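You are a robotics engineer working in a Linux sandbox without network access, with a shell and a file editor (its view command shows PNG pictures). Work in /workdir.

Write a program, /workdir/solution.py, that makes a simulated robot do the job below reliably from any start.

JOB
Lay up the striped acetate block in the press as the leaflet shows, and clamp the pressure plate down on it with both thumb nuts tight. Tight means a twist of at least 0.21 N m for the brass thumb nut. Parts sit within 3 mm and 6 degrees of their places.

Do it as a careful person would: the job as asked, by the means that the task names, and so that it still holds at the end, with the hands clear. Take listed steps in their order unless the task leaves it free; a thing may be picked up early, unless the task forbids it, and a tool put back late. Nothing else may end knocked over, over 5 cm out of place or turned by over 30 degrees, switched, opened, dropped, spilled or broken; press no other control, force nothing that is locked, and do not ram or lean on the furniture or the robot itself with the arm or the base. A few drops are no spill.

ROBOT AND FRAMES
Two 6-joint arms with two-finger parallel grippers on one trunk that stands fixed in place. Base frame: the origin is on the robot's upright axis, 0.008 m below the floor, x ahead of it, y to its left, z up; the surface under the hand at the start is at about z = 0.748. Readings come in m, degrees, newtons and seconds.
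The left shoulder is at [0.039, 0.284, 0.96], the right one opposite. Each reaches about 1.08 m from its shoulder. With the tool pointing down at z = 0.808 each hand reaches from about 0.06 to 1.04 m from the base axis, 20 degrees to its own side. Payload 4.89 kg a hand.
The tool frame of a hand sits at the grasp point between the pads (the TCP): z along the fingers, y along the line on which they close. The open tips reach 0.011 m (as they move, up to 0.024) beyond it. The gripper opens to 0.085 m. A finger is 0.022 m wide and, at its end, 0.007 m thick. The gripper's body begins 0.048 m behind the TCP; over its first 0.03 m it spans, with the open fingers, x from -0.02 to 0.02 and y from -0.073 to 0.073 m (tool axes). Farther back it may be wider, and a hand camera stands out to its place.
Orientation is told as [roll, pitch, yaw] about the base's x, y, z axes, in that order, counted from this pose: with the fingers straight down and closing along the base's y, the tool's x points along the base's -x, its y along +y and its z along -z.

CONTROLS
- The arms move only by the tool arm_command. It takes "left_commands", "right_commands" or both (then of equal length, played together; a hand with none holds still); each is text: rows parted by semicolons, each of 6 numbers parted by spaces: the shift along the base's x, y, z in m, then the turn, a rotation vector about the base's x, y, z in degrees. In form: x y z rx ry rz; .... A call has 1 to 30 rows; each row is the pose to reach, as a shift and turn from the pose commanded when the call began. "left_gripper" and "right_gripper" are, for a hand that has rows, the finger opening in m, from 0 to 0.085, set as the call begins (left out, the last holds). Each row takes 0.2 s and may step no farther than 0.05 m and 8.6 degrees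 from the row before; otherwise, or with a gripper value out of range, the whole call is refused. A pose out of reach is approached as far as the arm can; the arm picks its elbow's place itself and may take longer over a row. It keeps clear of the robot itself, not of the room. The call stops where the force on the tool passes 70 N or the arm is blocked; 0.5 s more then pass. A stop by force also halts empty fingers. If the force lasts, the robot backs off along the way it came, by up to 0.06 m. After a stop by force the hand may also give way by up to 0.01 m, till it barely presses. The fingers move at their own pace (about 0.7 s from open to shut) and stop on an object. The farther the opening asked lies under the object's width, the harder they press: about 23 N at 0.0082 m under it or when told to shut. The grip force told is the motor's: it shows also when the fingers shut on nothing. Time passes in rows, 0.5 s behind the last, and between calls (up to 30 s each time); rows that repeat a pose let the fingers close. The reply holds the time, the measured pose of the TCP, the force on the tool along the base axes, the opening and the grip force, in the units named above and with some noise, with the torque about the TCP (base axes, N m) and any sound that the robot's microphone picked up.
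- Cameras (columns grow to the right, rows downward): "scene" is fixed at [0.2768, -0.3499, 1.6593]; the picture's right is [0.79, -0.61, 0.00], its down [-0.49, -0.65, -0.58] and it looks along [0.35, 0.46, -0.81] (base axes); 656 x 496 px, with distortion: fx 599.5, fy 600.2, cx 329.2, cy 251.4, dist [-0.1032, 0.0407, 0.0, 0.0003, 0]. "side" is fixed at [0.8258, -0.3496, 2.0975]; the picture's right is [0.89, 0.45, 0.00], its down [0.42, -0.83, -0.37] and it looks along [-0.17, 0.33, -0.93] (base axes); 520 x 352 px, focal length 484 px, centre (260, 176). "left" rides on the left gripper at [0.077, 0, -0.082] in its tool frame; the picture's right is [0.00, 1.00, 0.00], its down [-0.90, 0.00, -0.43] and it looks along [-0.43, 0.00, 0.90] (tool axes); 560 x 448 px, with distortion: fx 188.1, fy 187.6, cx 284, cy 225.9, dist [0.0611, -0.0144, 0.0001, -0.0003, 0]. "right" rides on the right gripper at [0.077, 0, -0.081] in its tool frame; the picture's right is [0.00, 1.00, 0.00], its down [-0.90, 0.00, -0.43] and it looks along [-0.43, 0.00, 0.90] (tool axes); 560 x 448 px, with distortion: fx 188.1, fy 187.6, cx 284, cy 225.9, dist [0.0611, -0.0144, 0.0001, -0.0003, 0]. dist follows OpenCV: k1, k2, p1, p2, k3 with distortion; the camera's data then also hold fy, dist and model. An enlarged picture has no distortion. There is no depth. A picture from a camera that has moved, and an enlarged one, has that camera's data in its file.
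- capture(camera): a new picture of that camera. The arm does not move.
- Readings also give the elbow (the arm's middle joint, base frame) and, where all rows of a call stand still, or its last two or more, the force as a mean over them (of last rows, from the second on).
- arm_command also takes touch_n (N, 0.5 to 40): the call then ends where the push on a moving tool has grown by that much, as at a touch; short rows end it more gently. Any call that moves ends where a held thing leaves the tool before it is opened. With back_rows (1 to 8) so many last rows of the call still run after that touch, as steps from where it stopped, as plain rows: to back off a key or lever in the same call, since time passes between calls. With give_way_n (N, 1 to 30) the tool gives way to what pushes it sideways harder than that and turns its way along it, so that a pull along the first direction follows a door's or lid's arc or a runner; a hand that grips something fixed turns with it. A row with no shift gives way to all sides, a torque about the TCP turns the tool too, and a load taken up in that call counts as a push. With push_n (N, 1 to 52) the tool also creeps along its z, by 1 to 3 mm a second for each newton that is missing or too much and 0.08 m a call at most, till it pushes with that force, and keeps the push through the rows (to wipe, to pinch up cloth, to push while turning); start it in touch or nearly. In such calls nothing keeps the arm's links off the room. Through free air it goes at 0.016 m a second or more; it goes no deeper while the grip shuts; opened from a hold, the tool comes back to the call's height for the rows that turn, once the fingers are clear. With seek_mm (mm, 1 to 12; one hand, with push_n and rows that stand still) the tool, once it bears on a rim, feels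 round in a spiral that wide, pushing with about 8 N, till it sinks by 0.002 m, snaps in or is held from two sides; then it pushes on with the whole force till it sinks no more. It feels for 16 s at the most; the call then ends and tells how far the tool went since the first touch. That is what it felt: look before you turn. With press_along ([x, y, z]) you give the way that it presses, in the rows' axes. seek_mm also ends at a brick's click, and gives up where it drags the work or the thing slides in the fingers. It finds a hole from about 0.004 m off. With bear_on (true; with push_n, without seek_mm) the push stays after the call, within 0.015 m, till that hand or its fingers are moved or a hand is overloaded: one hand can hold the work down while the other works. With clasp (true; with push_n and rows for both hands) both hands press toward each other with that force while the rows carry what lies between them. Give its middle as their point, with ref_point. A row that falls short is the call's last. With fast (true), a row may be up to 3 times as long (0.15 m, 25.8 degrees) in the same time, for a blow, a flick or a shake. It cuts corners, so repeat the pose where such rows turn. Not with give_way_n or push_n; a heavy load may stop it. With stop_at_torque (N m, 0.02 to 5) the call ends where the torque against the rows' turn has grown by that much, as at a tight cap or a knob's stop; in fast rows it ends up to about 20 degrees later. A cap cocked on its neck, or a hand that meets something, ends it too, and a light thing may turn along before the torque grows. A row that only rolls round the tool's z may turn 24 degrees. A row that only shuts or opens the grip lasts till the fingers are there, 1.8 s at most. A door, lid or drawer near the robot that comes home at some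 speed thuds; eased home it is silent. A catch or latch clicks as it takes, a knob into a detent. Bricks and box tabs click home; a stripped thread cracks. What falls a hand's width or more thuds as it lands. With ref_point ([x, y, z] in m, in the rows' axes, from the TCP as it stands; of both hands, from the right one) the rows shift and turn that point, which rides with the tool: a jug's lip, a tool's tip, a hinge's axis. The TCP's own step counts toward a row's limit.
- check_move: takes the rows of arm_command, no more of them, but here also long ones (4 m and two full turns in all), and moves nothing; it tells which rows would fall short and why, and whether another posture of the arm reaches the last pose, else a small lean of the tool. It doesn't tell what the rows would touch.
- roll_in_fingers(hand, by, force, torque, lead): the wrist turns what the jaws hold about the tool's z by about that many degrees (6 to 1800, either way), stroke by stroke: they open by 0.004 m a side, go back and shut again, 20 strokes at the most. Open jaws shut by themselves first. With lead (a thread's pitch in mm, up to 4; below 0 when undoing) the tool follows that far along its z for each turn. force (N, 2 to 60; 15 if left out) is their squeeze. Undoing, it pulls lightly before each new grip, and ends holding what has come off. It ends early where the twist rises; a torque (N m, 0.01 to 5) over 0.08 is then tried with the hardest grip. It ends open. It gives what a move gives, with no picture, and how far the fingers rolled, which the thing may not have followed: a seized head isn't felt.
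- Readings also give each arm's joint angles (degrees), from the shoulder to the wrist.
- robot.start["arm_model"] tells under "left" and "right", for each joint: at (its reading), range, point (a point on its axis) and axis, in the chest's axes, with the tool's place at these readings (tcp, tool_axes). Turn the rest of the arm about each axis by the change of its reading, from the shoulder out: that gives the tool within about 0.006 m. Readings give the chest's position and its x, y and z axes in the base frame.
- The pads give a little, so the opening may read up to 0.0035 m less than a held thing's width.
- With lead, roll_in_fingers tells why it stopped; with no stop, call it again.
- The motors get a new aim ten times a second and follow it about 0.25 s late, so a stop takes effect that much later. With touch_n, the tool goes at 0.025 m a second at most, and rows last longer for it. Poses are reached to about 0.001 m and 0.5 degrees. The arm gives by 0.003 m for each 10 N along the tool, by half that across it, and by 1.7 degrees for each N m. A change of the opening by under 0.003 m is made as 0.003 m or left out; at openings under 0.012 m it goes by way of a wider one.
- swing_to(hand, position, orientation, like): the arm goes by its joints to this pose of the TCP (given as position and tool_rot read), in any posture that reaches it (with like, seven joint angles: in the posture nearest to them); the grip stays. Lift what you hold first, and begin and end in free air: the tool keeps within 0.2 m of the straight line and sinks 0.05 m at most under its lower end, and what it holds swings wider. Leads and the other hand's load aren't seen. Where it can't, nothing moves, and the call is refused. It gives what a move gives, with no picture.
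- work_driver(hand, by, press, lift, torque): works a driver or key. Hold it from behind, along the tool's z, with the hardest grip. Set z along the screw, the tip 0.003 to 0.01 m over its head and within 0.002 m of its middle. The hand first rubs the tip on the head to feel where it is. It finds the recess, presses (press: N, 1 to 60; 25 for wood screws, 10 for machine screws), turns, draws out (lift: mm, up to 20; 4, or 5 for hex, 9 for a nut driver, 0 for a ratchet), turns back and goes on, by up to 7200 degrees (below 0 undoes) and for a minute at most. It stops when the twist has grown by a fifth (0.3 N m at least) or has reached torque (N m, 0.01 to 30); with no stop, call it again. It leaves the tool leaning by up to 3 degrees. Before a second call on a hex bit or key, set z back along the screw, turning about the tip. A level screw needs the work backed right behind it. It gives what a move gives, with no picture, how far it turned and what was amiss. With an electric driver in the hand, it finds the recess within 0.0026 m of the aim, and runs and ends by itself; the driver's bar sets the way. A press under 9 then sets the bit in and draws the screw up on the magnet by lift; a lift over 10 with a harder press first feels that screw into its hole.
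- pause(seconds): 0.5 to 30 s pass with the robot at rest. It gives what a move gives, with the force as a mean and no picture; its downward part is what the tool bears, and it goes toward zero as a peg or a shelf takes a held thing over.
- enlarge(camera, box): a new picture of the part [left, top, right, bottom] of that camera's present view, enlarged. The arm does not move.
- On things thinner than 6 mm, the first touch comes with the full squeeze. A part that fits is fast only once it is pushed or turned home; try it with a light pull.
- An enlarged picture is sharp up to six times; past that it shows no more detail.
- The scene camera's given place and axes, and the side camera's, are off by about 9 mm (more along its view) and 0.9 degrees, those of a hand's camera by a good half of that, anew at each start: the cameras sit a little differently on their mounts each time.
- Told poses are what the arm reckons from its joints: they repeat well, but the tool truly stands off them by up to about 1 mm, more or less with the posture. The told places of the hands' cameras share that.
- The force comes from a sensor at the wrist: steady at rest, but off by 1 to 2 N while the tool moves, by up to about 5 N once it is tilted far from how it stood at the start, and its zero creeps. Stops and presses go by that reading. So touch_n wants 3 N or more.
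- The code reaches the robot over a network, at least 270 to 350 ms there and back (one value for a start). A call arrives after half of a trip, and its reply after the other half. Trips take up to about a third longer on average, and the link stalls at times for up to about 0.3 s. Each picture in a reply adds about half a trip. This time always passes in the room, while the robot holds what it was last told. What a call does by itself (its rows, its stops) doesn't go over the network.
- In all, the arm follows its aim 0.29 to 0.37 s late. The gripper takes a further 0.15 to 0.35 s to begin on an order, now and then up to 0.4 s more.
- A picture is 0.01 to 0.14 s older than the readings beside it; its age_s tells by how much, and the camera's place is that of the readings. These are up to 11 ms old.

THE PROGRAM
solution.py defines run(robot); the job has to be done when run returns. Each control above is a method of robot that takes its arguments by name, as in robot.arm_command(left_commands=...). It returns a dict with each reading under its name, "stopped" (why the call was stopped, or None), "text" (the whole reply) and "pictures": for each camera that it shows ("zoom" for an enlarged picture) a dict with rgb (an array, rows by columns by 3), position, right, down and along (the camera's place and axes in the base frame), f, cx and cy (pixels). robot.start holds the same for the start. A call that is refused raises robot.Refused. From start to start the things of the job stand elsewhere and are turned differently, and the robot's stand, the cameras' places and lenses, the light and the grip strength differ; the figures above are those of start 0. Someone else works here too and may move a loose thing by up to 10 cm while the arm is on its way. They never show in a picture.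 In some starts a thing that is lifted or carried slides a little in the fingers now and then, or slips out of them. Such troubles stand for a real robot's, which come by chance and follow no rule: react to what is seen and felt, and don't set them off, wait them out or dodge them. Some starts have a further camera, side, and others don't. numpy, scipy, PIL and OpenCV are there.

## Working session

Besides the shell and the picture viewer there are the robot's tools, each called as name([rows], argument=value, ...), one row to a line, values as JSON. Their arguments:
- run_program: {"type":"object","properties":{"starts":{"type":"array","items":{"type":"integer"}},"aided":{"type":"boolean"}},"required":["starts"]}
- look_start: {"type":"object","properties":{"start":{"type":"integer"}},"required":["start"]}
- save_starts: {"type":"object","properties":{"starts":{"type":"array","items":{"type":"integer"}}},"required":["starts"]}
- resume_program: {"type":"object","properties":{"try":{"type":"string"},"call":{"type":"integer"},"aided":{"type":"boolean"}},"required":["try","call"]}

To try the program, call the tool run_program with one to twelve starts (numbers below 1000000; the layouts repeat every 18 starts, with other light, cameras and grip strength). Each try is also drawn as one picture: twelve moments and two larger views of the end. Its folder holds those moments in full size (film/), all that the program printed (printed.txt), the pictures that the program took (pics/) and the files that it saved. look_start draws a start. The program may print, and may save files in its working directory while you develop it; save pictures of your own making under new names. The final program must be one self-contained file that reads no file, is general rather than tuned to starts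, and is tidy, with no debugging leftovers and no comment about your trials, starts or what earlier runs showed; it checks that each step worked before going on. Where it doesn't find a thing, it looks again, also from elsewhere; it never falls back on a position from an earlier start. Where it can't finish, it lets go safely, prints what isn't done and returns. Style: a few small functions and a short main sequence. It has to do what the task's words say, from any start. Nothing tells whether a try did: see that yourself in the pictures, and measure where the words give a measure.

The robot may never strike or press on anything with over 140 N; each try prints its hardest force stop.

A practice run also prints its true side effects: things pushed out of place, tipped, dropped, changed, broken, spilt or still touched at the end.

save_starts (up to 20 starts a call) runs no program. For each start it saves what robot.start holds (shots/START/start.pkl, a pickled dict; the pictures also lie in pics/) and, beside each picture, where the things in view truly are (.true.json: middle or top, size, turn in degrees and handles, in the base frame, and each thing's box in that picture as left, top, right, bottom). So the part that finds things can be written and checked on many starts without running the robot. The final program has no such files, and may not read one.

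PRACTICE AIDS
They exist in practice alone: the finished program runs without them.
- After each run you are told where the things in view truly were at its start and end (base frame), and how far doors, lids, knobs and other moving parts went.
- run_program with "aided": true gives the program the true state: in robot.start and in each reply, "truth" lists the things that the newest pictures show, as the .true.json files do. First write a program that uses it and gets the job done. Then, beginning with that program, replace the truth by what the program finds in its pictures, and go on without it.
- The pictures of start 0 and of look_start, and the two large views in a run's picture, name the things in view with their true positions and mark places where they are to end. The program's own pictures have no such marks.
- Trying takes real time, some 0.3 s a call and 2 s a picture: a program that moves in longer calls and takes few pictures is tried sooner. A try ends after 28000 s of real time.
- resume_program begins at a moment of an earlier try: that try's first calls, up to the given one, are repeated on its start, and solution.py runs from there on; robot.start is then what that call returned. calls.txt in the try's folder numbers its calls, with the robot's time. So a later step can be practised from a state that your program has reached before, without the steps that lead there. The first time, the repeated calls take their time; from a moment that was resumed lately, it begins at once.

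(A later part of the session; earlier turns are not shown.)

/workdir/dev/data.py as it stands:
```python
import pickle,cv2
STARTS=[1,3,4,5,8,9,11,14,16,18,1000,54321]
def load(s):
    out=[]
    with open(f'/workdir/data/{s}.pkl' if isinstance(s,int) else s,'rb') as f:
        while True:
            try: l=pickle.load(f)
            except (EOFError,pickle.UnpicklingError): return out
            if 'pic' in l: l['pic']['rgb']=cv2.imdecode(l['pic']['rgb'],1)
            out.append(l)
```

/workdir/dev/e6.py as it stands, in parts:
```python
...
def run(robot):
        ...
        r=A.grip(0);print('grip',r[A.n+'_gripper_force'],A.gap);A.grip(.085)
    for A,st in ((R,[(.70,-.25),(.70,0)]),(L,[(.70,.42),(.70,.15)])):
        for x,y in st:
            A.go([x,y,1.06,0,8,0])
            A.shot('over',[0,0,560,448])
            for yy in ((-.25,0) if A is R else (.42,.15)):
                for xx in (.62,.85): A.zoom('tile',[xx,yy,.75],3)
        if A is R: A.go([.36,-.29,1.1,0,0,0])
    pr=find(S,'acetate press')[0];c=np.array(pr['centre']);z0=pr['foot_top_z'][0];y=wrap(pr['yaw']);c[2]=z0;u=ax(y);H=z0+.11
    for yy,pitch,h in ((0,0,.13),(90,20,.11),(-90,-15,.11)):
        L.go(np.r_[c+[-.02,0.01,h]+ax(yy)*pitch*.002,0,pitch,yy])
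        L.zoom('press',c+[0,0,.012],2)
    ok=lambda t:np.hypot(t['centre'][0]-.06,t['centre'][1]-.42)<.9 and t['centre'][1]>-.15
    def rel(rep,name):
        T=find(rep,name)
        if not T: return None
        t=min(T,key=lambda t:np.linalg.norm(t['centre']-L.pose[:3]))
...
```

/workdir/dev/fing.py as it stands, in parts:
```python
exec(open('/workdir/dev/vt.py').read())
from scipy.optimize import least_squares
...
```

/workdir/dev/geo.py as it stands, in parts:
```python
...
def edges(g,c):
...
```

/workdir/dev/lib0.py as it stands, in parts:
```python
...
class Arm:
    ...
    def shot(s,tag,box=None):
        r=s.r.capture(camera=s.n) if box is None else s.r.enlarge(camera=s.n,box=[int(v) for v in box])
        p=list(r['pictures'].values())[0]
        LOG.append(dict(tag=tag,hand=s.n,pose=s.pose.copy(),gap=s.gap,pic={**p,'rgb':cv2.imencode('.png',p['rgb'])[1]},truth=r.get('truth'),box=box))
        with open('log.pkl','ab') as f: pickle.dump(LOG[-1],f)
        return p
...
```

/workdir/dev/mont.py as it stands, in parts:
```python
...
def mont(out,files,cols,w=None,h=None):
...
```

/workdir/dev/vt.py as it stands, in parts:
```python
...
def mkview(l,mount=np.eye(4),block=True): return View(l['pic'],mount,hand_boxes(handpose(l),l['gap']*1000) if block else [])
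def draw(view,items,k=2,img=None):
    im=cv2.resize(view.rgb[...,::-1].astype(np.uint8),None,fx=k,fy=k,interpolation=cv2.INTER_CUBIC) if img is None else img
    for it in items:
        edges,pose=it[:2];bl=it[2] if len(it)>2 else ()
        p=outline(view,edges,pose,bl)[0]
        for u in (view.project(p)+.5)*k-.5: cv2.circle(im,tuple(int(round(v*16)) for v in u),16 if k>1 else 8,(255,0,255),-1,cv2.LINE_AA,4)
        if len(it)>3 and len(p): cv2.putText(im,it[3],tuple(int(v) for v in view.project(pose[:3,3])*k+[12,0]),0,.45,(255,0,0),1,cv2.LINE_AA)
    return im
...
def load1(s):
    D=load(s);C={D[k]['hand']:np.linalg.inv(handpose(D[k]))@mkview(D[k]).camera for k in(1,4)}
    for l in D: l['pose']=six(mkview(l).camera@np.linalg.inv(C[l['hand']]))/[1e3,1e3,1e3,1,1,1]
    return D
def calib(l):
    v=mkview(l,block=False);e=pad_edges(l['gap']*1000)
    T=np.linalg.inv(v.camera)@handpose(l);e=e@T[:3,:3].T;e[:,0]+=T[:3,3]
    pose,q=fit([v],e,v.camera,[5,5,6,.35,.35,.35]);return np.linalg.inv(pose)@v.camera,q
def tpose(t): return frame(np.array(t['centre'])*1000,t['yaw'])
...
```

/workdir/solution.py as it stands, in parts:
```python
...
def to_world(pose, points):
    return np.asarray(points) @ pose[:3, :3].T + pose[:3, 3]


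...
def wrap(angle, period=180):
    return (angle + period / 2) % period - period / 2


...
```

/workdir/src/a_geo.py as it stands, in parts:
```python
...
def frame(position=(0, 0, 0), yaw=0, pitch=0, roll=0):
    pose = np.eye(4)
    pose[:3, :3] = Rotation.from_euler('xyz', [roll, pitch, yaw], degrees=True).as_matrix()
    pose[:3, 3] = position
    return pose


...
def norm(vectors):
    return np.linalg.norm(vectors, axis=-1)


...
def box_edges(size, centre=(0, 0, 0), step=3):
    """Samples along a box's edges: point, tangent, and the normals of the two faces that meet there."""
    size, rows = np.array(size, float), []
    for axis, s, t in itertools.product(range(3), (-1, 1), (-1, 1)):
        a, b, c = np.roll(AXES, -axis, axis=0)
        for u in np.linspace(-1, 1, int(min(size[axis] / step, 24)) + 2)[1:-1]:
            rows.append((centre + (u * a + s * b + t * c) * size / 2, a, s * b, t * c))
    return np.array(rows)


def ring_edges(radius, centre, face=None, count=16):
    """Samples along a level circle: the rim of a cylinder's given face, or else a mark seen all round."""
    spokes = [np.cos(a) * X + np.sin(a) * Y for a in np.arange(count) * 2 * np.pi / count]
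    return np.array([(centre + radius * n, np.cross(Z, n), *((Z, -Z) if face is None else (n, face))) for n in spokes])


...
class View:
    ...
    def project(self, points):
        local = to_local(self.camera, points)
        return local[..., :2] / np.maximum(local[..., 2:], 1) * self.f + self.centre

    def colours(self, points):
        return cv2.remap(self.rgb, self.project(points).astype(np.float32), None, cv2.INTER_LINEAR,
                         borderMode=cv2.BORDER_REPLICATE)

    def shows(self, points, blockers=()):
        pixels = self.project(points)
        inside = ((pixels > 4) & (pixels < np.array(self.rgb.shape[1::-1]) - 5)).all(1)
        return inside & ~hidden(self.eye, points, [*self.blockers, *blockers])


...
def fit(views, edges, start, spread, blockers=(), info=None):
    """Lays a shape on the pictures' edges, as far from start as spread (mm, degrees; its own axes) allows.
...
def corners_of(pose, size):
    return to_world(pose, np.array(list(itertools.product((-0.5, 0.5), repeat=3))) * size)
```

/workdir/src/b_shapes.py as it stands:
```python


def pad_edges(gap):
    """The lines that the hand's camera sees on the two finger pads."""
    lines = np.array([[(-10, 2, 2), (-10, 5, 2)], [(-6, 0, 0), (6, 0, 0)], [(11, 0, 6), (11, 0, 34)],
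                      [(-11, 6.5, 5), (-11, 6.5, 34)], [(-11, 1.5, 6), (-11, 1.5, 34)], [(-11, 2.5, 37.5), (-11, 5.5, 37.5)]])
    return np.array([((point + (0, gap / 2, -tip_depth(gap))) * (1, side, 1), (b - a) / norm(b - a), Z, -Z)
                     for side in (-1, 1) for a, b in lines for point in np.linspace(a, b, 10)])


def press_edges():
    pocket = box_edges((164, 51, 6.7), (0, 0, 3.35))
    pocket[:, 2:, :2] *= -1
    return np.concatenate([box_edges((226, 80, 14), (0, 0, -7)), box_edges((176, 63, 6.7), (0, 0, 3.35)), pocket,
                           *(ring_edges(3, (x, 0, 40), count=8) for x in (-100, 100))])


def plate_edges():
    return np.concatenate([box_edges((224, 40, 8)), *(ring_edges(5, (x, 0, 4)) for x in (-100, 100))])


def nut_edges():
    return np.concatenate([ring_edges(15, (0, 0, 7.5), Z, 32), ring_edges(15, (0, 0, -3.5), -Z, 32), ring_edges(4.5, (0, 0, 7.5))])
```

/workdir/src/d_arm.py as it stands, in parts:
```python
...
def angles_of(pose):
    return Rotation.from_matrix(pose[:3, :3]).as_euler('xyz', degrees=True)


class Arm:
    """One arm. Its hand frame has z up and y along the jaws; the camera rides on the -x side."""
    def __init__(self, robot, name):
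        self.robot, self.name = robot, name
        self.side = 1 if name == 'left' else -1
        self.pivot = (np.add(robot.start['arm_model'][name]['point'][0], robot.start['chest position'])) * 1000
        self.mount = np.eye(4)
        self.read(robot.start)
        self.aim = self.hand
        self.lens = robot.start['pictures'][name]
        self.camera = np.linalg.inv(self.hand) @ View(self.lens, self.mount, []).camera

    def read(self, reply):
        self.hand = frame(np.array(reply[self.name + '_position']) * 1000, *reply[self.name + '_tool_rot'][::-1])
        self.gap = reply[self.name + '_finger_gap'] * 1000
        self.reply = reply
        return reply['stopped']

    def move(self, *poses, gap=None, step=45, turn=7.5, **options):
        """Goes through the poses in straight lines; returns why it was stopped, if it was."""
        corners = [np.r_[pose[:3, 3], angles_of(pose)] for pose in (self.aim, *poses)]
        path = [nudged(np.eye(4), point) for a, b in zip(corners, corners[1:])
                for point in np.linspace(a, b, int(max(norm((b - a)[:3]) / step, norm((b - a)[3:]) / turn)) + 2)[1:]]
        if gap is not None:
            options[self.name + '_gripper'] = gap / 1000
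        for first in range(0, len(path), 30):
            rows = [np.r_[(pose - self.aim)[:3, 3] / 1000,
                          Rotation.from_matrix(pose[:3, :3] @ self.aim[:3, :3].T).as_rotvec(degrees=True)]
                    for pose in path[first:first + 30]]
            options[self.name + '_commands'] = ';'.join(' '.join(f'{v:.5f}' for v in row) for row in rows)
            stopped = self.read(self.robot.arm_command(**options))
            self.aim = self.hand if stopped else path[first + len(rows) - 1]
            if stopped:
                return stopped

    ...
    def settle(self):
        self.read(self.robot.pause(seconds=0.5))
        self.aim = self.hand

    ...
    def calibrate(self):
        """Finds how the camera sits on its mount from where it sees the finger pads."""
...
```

View /workdir/v/a.png

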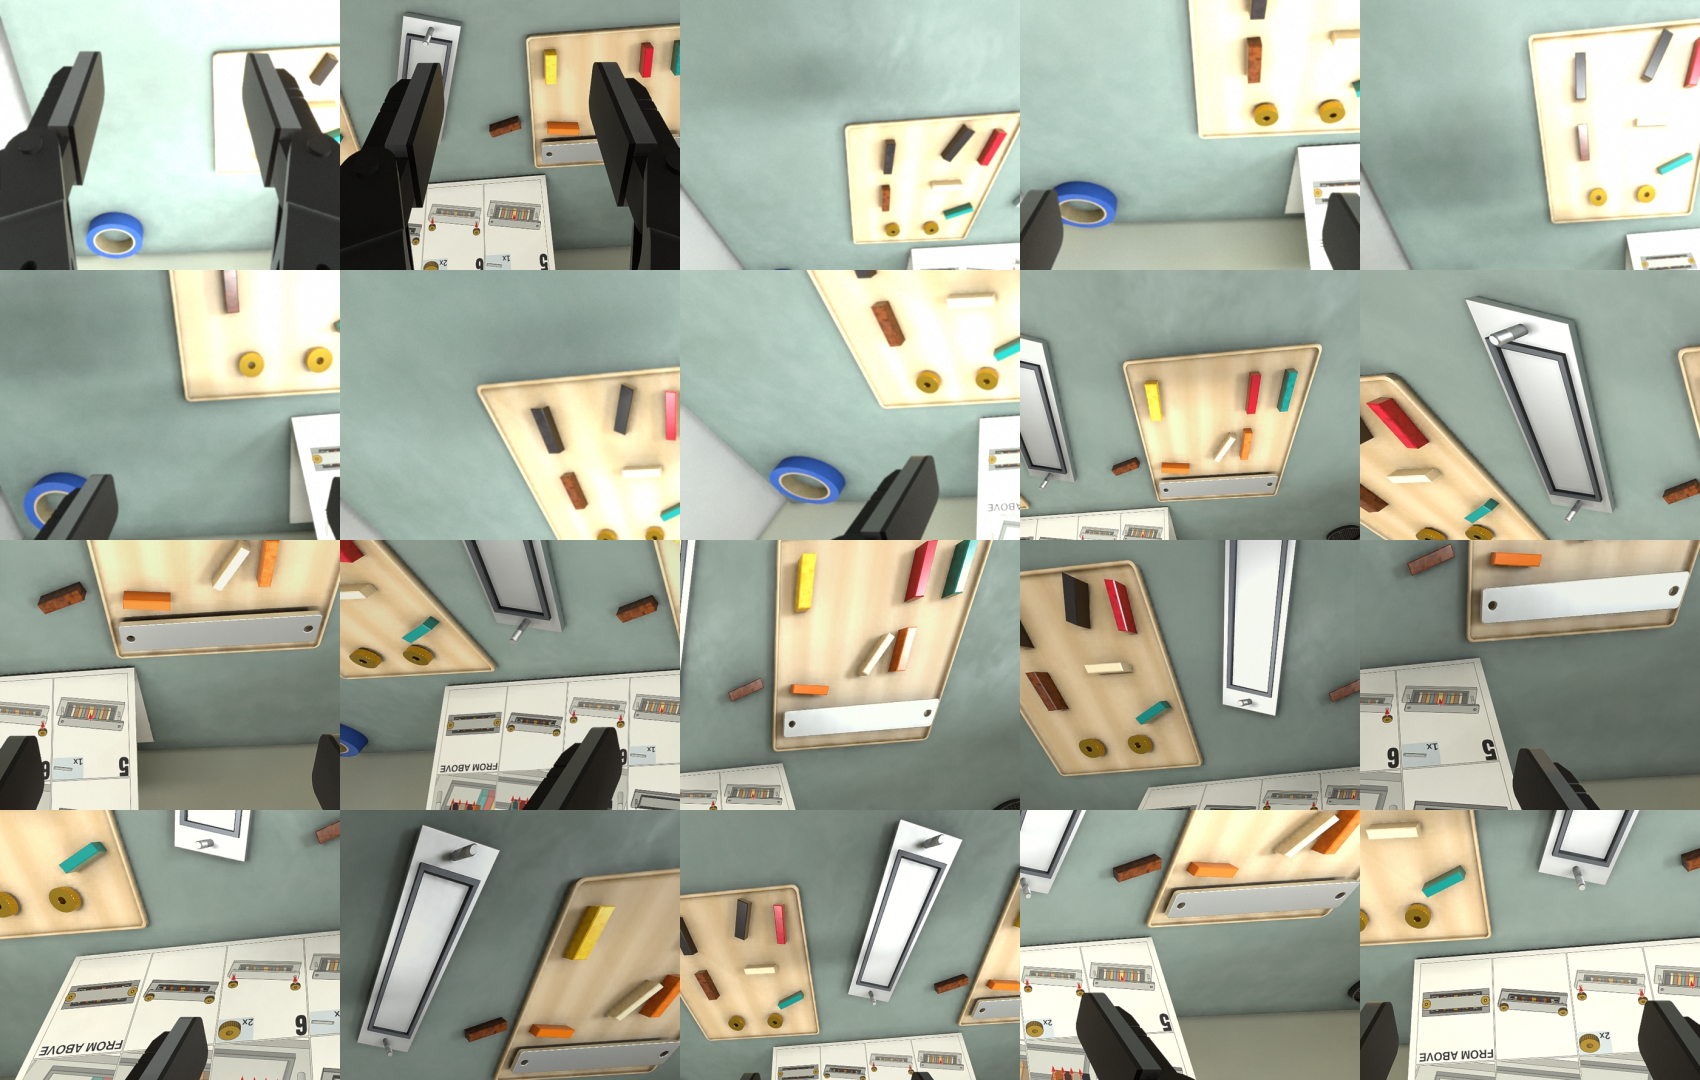

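```bash
cd /workdir && cp runs/013_start36/log.pkl data/36.pkl && cp runs/013_start36/truth0.pkl data/36.truth && rm -rf runs/012_* && cat > src/c_find.py <<'E'


class EdgeMap:
    """A picture laid flat on the table: where outlines of things between two heights run, for each direction."""

    def __init__(self, view, centre, half, pixel, foot, top):
        steps = np.arange(-half, half, pixel)
        self.pixel, self.maps = pixel, []
        self.grid = np.dstack([*np.meshgrid(steps + centre[0], steps + centre[1], indexing='ij'),
                               np.full((len(steps),) * 2, (foot + top) / 2)])
        shown = view.shows(self.grid.reshape(-1, 3)).reshape(len(steps), -1)
        layers = []
        for z in (foot - top, top - foot):
            flat = cv2.GaussianBlur(view.colours(self.grid + z / 2 * Z), (0, 0), 0.8)
            gx, gy = np.gradient(flat, axis=(0, 1))
            xx, xy, yy = (gx * gx).sum(2), (gx * gy).sum(2), (gy * gy).sum(2)
            strength = np.sqrt(xx + yy)
            layers.append((shown * strength / (maximum_filter(strength, 5) + 2.5), np.arctan2(2 * xy, xx - yy)))
        for angle in np.radians(np.arange(0, 360, 10, dtype=np.float32)):
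            facing = (view.eye - self.grid) @ (np.cos(angle), np.sin(angle), 0) > 0
            edge = np.where(facing, *(weight * np.cos(turn - 2 * angle).clip(0) ** 3 for weight, turn in layers))
            self.maps.append(np.pad(np.sqrt(edge), 64))

    def find(self, edges, yaws, count, least):
        """The likeliest poses of a shape whose top rim has these edge samples."""
        best, best_yaw = np.zeros((2, *self.grid.shape[:2]), np.float32)
        n = len(best)
        rim = edges[edges[:, 2:, 2].sum(1) == 1]
        for yaw in yaws:
            turned = rim @ frame(yaw=yaw)[:3, :3].T
            outward = turned[:, 2:].sum(1)
            bins = np.rint(np.degrees(np.arctan2(outward[:, 1], outward[:, 0])) / 10).astype(int)
            shifts = np.rint(turned[:, 0, :2] / self.pixel).astype(int) + 64
            score = sum(self.maps[k][i:i + n, j:j + n] for k, (i, j) in zip(bins, shifts)) / len(rim)
            best_yaw[score > best] = yaw
            best = np.maximum(best, score)
        peaks = np.argwhere((best == maximum_filter(best, 9)) & (best > least))
        peaks = sorted(map(tuple, peaks), key=lambda peak: -best[peak])[:count]
        return [(best[peak], frame(self.grid[peak], best_yaw[peak])) for peak in peaks]
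E
sed -i 's/int(min(size\[axis\] \/ step, 24)) + 2/int(np.clip(size[axis] \/ step, 5, 24)) + 2/' src/a_geo.py
python - <<'E'
s=open('src/b_shapes.py').read()
s=s.replace("box_edges((224, 40, 8)), *(ring_edges(5,","box_edges((222.6, 38.6, 8)), *(ring_edges(5.3,")
open('src/b_shapes.py','w').write(s)
E
cat > /tmp/a.py <<'E'
exec(open('/workdir/dev/vt.py').read())
import time
out=[]
for s in [36,1,3,8,11,54321]:
    D=load(s) if s==36 else load1(s);T=pickle.load(open(f'data/{s}.truth','rb'));z0=T[0]['foot_top_z'][0]*1000
    if s!=36: m={'left':calib(D[1])[0],'right':calib(D[4])[0]}
    t0=time.time()
    for i,l in enumerate(D):
        if l['tag']!='tile' or (s!=36 and i%2): continue
        v=mkview(l,l['mount'] if s==36 else m[l['hand']]);d=v.camera[:3,:3]@np.r_[([280,222]-v.centre)/v.f,1];c=v.eye+d*(z0-v.eye[2])/d[2]
        E=EdgeMap(v,c,220,1,z0+4,z0+22);C=[]
        for w in(11,15): C+=[('bar',box_edges((w,50,18)),*f) for f in E.find(box_edges((w,50,18),step=7),range(0,180,5),14,.4)]
        C+=[('nut',nut_edges(),*f) for f in EdgeMap(v,c,220,1,z0+9,z0+20).find(nut_edges(),[0],4,.35)]
        C+=[('plate',plate_edges(),*f) for f in EdgeMap(v,c,260,2,z0+15,z0+23).find(plate_edges(),range(0,180,2),3,.3)]
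        pe=press_edges();pe=pe[(pe[:,0,2]>0)&(pe[:,0,2]<10)]
        C+=[('press',press_edges(),f[0],f[1]@frame((0,0,-3.3))) for f in EdgeMap(v,c,260,2,754,760.7).find(pe,range(0,180,2),3,.3)]
        vis=[t for t in T if v.shows(corners_of(tpose(t),np.array(t['size'])*1000)).all()]
        for t in vis: out.append((s,i,'vis',t['name'],T.index(t),0,0))
        for k,e,sc,P in C:
            if k=='bar': p,q=max((fit([v],box_edges((w,50,18)),P,[1.2,1.2,0,0,0,2]) for w in(10,12,14,16)),key=lambda r:r[1])
            else: p,q=fit([v],e,P,{'nut':[1.5,1.5,0,0,0,0],'plate':[2,2,3,0,0,1],'press':[4,4,6,0,0,1]}[k])
            near=[j for j,t in enumerate(T) if t['name'].split()[-1]==k and norm((tpose(t)-p)[:2,3])<(6 if k!='press' else 10)]
            if k=='nut' and abs(norm((tpose(T[-1])-p)[:2,3])-80)<4: near=[16]
            close=min(norm((tpose(t)-p)[:2,3]) for t in T if t['name'].split()[-1]==k)
            out.append((s,i,k,T[min(near[0],15)]['name'] if near else 'near' if close<20 else 'false',near[0] if near else -1,sc,q,p))
    print(s,time.time()-t0)
pickle.dump(out,open('/tmp/out.pkl','wb'))
E
python /tmp/a.py; cat > /tmp/b.py <<'E'
import pickle,numpy as np
np.set_printoptions(precision=2,suppress=True,linewidth=220)
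out=pickle.load(open('/tmp/out.pkl','rb'));R={}
for o in out:
    if o[2]=='vis':
        m=[(x[5],x[6]) for x in out if x[:2]==o[:2] and x[2]!='vis' and x[4]==o[4]];R.setdefault(o[3],[]).append(max(m) if m else (0,0))
for k in R: r=np.array(R[k]);print(k,len(r),np.sort(r[:,0])[:5],np.sort(r[:,1])[:5],np.median(r,0))
for k in('bar','nut','plate','press'):
  for f in('false','near'):
    r=np.array([(x[5],x[6]) for x in out if x[2]==k and x[3]==f]).reshape(-1,2);print(f,k,len(r),np.sort(r[:,0])[::-1][:12],np.sort(r[:,1])[::-1][:12])
E
python /tmp/b.py
```

```text
36 48.008249044418335
1 21.67020559310913
3 20.55470085144043
8 21.466869115829468
11 21.917636156082153
54321 21.043389797210693
black acetate bar 22 [0.76 0.8  0.8  0.8  0.81] [0.76 0.8  0.85 0.87 0.87] [0.84 0.94]
brown acetate bar 30 [0.   0.   0.73 0.73 0.73] [0.   0.   0.8  0.81 0.81] [0.8  0.97]
red acetate bar 20 [0.74 0.77 0.77 0.79 0.82] [0.76 0.78 0.81 0.83 0.85] [0.85 0.92]
teal acetate bar 24 [0.   0.   0.67 0.68 0.74] [0.   0.   0.72 0.76 0.76] [0.79 0.92]
cream acetate bar 30 [0.   0.   0.57 0.61 0.62] [0.   0.   0.46 0.76 0.76] [0.7  0.86]
brass thumb nut 18 [0.56 0.74 0.79 0.8  0.81] [0.6  0.75 0.77 0.77 0.81] [0.85 0.83]
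orange acetate bar 24 [0.76 0.76 0.79 0.79 0.8 ] [0.8  0.85 0.87 0.91 0.93] [0.83 0.97]
yellow acetate bar 16 [0.76 0.78 0.81 0.81 0.82] [0.78 0.8  0.8  0.81 0.83] [0.84 0.87]
pressure plate 7 [0.75 0.76 0.79 0.85 0.86] [0.68 0.69 0.73 0.75 0.88] [0.85 0.75]
acetate press 2 [0.7  0.75] [0.76 0.98] [0.73 0.87]
false bar 958 [0.81 0.79 0.75 0.74 0.74 0.73 0.72 0.72 0.72 0.72 0.71 0.71] [0.88 0.87 0.85 0.85 0.85 0.83 0.83 0.83 0.83 0.83 0.83 0.81]
near bar 280 [0.82 0.82 0.8  0.8  0.79 0.76 0.76 0.75 0.74 0.73 0.73 0.72] [0.83 0.81 0.81 0.81 0.81 0.8  0.78 0.78 0.78 0.76 0.76 0.76]
false nut 183 [0.61 0.51 0.5  0.5  0.5  0.49 0.49 0.49 0.49 0.49 0.48 0.48] [0.74 0.62 0.6  0.54 0.54 0.52 0.51 0.5  0.5  0.5  0.5  0.48]
near nut 3 [0.47 0.47 0.44] [0.48 0.33 0.33]
false plate 155 [0.69 0.64 0.63 0.63 0.62 0.62 0.61 0.6  0.59 0.59 0.59 0.59] [0.62 0.62 0.61 0.6  0.6  0.58 0.57 0.57 0.56 0.55 0.55 0.55]
near plate 9 [0.72 0.71 0.71 0.7  0.68 0.68 0.65 0.62 0.55] [0.77 0.6  0.59 0.56 0.54 0.54 0.54 0.5  0.42]
false press 157 [0.64 0.63 0.63 0.63 0.62 0.62 0.62 0.61 0.61 0.6  0.6  0.6 ] [0.64 0.62 0.61 0.57 0.57 0.56 0.56 0.56 0.55 0.55 0.55 0.54]
near press 0 [] []
```

```bash
cd /workdir && cat > /tmp/c.py <<'E'
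exec(open('/workdir/dev/vt.py').read())
out=pickle.load(open('/tmp/out.pkl','rb'));ims=[]
F=sorted([x for x in out if x[2]=='bar' and x[3]=='false'],key=lambda x:-x[5]-x[6])[:24]
M=[o for o in out if o[2]=='vis' and 'bar' in o[3] and not any(x[:2]==o[:2] and x[2]!='vis' and x[4]==o[4] and x[5]>.63 for x in out)]
DD={}
for x in F+M:
    s=x[0]
    if s not in DD:
        D=load(s) if s==36 else load1(s);DD[s]=D,(None if s==36 else {'left':calib(D[1])[0],'right':calib(D[4])[0]})
    D,m=DD[s];l=D[x[1]];v=mkview(l,l['mount'] if s==36 else m[l['hand']])
    p=x[7] if x[2]!='vis' else tpose(pickle.load(open(f'data/{s}.truth','rb'))[x[4]])
    im=draw(v,[(box_edges((12,50,18),step=7),p)],2);u=v.project(p[:3,3])*2
    c=cv2.getRectSubPix(im,(190,190),(float(u[0]),float(u[1])));cv2.putText(c,'%d %.2f %.2f'%(s,x[5],x[6]),(2,14),0,.5,(255,0,0));ims.append(c)
mont('v/a.png',ims,8)
E
python /tmp/c.py
```

```text
(no output)
```

View /workdir/v/a.png

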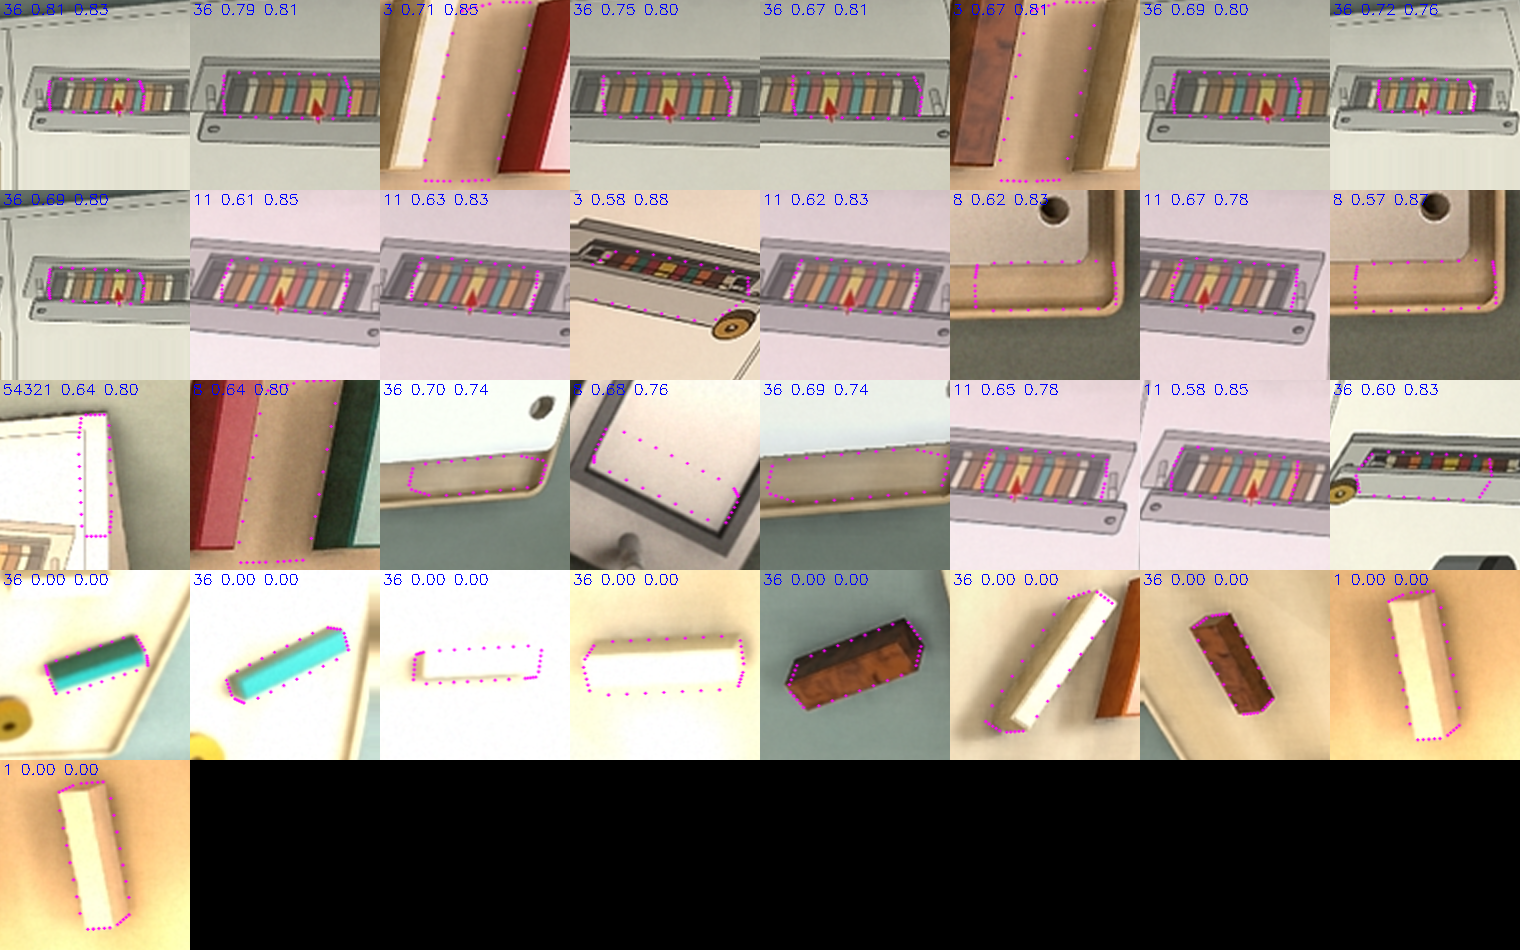

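```bash
cd /workdir && cat > src/c_find.py <<'E'


class Scan:
    """Pictures of one patch of the table from several sides, searched for shapes."""

    def __init__(self, views, centre, half):
        self.views, self.centre, self.half, self.layers = views, centre, half, {}

    def grid(self, z, pixel):
        steps = np.arange(-self.half, self.half, pixel)
        return np.stack(np.meshgrid(steps + self.centre[0], steps + self.centre[1], z, indexing='ij'), -1)[:, :, 0]

    def layer(self, z, pixel):
        """The edges that would lie at height z, as one map for each of 36 directions away from the cameras."""
        if (z, pixel) not in self.layers:
            grid, total, seen = self.grid(z, pixel), 0, 0
            kernel = np.cos(np.radians(np.arange(360) - np.arange(0, 360, 10)[:, None], dtype='f')).clip(0) ** 9
            for view in self.views:
                shown = view.shows(grid[::4, ::4].reshape(-1, 3)).reshape(len(grid) // 4, -1).repeat(4, 0).repeat(4, 1)
                gx, gy = np.gradient(cv2.GaussianBlur(view.colours(grid), (0, 0), 0.8), axis=(0, 1))
                xx, xy, yy = (gx * gx).sum(2), (gx * gy).sum(2), (gy * gy).sum(2)
                strength, sight = np.sqrt(xx + yy), grid - view.eye
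                away = np.degrees(np.arctan2(sight[..., 1], sight[..., 0]))
                angle = away + wrap(np.degrees(np.arctan2(2 * xy, xx - yy)) / 2 - away)
                weight = np.sqrt((strength - 0.7).clip(0) / (maximum_filter(strength, 5) + 2))
                total, seen = total + kernel[:, angle.astype(int)] * (weight * shown), seen + shown
            self.layers[z, pixel] = np.pad((100 * total / seen.clip(2)).astype(np.uint8), ((0, 0), (64, 64), (64, 64)))
        return self.layers[z, pixel]

    def scores(self, edges, z, pixel, yaws):
        """For each place, how well the shape's level edges are seen on all four sides, and at which yaw."""
        n = int(2 * self.half / pixel)
        best, best_yaw = np.zeros((2, n, n), np.float32)
        edges = edges[abs(edges[:, 2:, 2].sum(1)) == 1]
        outward = edges[:, 2:].sum(1)
        angles = np.degrees(np.arctan2(outward[:, 1], outward[:, 0]))
        sides = np.rint(angles / 90).astype(int) % 4
        layers = [self.layer(round(z + height), pixel) for height in edges[:, 0, 2]]
        for yaw in yaws:
            ways = np.rint((angles + yaw + 180 * (outward[:, 2] < 0)) / 10).astype(int) % 36
            shifts = np.rint(to_world(frame(yaw=yaw), edges[:, 0]) / pixel).astype(int) + 64
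            sums = np.zeros((4, n, n), np.uint16)
            for layer, way, side, (i, j, _) in zip(layers, ways, sides, shifts):
                sums[side] += layer[way, i:i + n, j:j + n]
            means = sums / (50 * np.bincount(sides)[:, None, None].astype('f'))
            score = (means.mean(0) + means.min(0)) / 2
            best_yaw[score > best] = yaw
            best = np.maximum(best, score)
        return best, best_yaw

    def find(self, edges, heights, pixel, yaws, least):
        """The (score, pose) of each place where the shape may be, the best first."""
        found = []
        for z in heights:
            score, yaw = self.scores(edges, z, pixel, yaws)
            peaks = (score == maximum_filter(score, 9)) & (score > least)
            found += zip(score[peaks], map(frame, self.grid(z, pixel)[peaks], yaw[peaks]))
        return sorted(found, key=lambda item: -item[0])
E
python - <<'E'
s=open('src/d_arm.py').read()
s+='''
    def spare_reach(self, hand):
        """How much farther out the arm could stretch from this pose."""
        wrist = to_world(hand, 242 * Z) - self.pivot
        return np.sqrt(max(815 ** 2 - wrist[2] ** 2, 0)) + 100 - norm(wrist[:2])

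    def within_reach(self, hand, spare=15):
        outward = (hand[:3, 3] - self.pivot) * (1, 1, 0)
        return frame(outward / norm(outward) * min(self.spare_reach(hand) - spare, 0)) @ hand

    def scan(self, centre, half=200):
        """Pictures of the table around the centre from three sides."""
        views = []
        for ahead, inward, pitch in ((-170, 0, -18), (40, 30, 0), (-70, 210, -10)):
            self.move(self.within_reach(frame(centre + (ahead, -inward * self.side, 280), 0, pitch)), gap=85)
            self.settle()
            views.append(self.look(to_world(frame(centre), ring_edges(half, (0, 0, 0))[:, 0])))
        return Scan(views, centre, half)
'''
open('src/d_arm.py','w').write(s)
E
cat > dev/e7.py <<'E'

import sys,pickle
def run(robot):
    sys.stdout=open('out.txt','w',buffering=1);np.set_printoptions(precision=2,suppress=True,linewidth=200)
    L,R=Arm(robot,'left'),Arm(robot,'right')
    pickle.dump(robot.start['truth'],open('truth0.pkl','wb'))
    look=Arm.look
    def log(A,pts):
        v=look(A,pts);p=A.shot['pictures']['zoom']
        with open('log.pkl','ab') as f: pickle.dump(dict(centre=pts.mean(0),hand=A.name,pose=np.r_[A.hand[:3,3]/1000,angles_of(A.hand)],gap=A.gap/1000,mount=A.mount,pic={**p,'rgb':cv2.imencode('.png',p['rgb'])[1]},truth=A.shot.get('truth')),f)
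        return v
    Arm.look=log
    for A in (R,L):
        print(A.move(frame((360,290*A.side,1120))),A.calibrate(),A.mount[:3,3])
    c=np.array(robot.start['truth'][0]['centre'])*1000-27*Z
    L.scan(np.array([740.,90,740]),240)
    for A in (L,R):
        A.scan(c+(10,260*A.side,0))
        A.move(frame((360,290*A.side,1120)))
    for z,pitch in((780,0),(860,0),(1030,0),(780,-15),(860,-15),(780,-30)):
        lo,hi=700,1200
        for _ in range(7):
            T=frame(((lo+hi)/2,300,z),0,pitch);row=np.r_[(T-L.hand)[:3,3]/1000,0,pitch,0]
            if 'every row' in robot.check_move(left_commands=' '.join(map(str,row)))['text']: lo=(lo+hi)/2
            else: hi=(lo+hi)/2
        print(z,pitch,lo,L.spare_reach(frame((lo,300,z),0,pitch)))
    for d in (30,10,3,1,1,.5,.5,0):
        T=frame((d,-d,-d))@L.aim;L.move(T);a=(L.hand-T)[:3,3];L.settle();print(d,a,(L.hand-T)[:3,3],angles_of(L.hand)-angles_of(T))
E
cat src/*.py dev/e7.py > solution.py
```

```text
(no output)
```

run_program(starts=[36], aided=true)

```text
start 36: the program ran to its end; ended at 91 s after 95 calls; force stops 0; side effects: none; picture: runs/014_start36/film.png
truly, at the start (base frame, m): acetate press middle [0.618, 0.16, 0.775], turned 168.0 degrees; black acetate bar middle [0.623, -0.158, 0.762], turned -87.0 degrees; cream acetate bar middle [0.658, 0.456, 0.762], turned -117.0 degrees; brown acetate bar middle [0.703, -0.152, 0.762], turned -83.0 degrees; orange acetate bar middle [0.652, 0.492, 0.762], turned -87.0 degrees; teal acetate bar middle [0.568, 0.531, 0.762], turned -85.0 degrees; red acetate bar middle [0.606, -0.007, 0.762], turned -94.0 degrees; yellow acetate bar middle [0.583, 0.348, 0.762], turned -87.0 degrees; red acetate bar middle [0.572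, 0.486, 0.762], turned -85.0 degrees; teal acetate bar middle [0.731, -0.008, 0.762], turned -152.0 degrees; orange acetate bar middle [0.7, 0.373, 0.762], turned 178.0 degrees; brown acetate bar middle [0.701, 0.282, 0.757], turned -157.0 degrees; cream acetate bar middle [0.673, -0.051, 0.762], turned -177.0 degrees; black acetate bar middle [0.6, -0.061, 0.762], turned 68.0 degrees; pressure plate middle [0.74, 0.453, 0.767], turned -85.0 degrees; brass thumb nut middle [0.779, -0.046, 0.761], turned -85.0 degrees
truly, at the end (base frame, m): acetate press middle [0.618, 0.16, 0.775], turned 168.0 degrees; black acetate bar middle [0.623, -0.158, 0.762], turned -87.0 degrees; cream acetate bar middle [0.658, 0.456, 0.762], turned -117.0 degrees; brown acetate bar middle [0.703, -0.152, 0.762], turned -83.0 degrees; orange acetate bar middle [0.652, 0.492, 0.762], turned -87.0 degrees; teal acetate bar middle [0.568, 0.531, 0.762], turned -85.0 degrees; red acetate bar middle [0.606, -0.007, 0.762], turned -94.0 degrees; yellow acetate bar middle [0.583, 0.348, 0.762], turned -87.0 degrees; red acetate bar middle [0.572, 0.486, 0.762], turned -85.0 degrees; teal acetate bar middle [0.731, -0.008, 0.762], turned -152.0 degrees; orange acetate bar middle [0.7, 0.373, 0.762], turned 178.0 degrees; brown acetate bar middle [0.701, 0.282, 0.757], turned -157.0 degrees; cream acetate bar middle [0.673, -0.051, 0.762], turned -177.0 degrees; black acetate bar middle [0.6, -0.061, 0.762], turned 68.0 degrees; pressure plate middle [0.74, 0.453, 0.767], turned -85.0 degrees; brass thumb nut middle [0.779, -0.046, 0.761], turned -85.0 degrees
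```

```bash
cd /workdir && cat runs/014_start36/out.txt
```

```text
None 1.0 [-1.    2.16 -1.27]
None 0.9833333333333333 [-2.41  0.42  3.88]
780 0 977.34375 -12.627700635981341
860 0 969.53125 -14.99599267094709
1030 0 918.75 -14.319227656056114
780 -15 1039.84375 -11.90653200015015
860 -15 1032.03125 -13.446456737162748
780 -30 1086.71875 0.7266692851686685
30 [ 0.3  0.4 -0.1] [ 0.4  0.3 -0.1] [0. 0. 0.]
10 [-0.2 -0.1  0.2] [-0.2 -0.1  0.3] [0. 0. 0.]
3 [-0.4 -0.1 -0.3] [-0.5 -0.1 -0.2] [0. 0. 0.]
1 [ 0.6  0.2 -0.6] [ 0.6  0.1 -0.6] [0. 0. 0.]
1 [ 0.  -0.2  0. ] [-0.1 -0.1  0.3] [0. 0. 0.]
0.5 [ 0.  -0.1  0.7] [ 0.  -0.1  0.7] [0. 0. 0.]
0.5 [-0.5  0.4 -0.8] [-0.5  0.4 -0.7] [0. 0. 0.]
0 [0. 0. 0.] [0. 0. 0.] [0. 0. 0.]
```

```bash
cd /workdir && python - <<'E'
s=open('dev/e7.py').read();s=s[:s.index("    for z,pitch in((780")];open('dev/e7.py','w').write(s)
s=open('src/d_arm.py').read()
s=s.replace("        self.aim = self.hand\n","").replace("            self.aim = self.hand if stopped else path[first + len(rows) - 1]\n","").replace("self.aim","self.hand").replace("815 **","826 **").replace("spare=15","spare=25")
open('src/d_arm.py','w').write(s)
E
cat src/*.py dev/e7.py > solution.py; python -c "import solution"
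```

```text
(no output)
```

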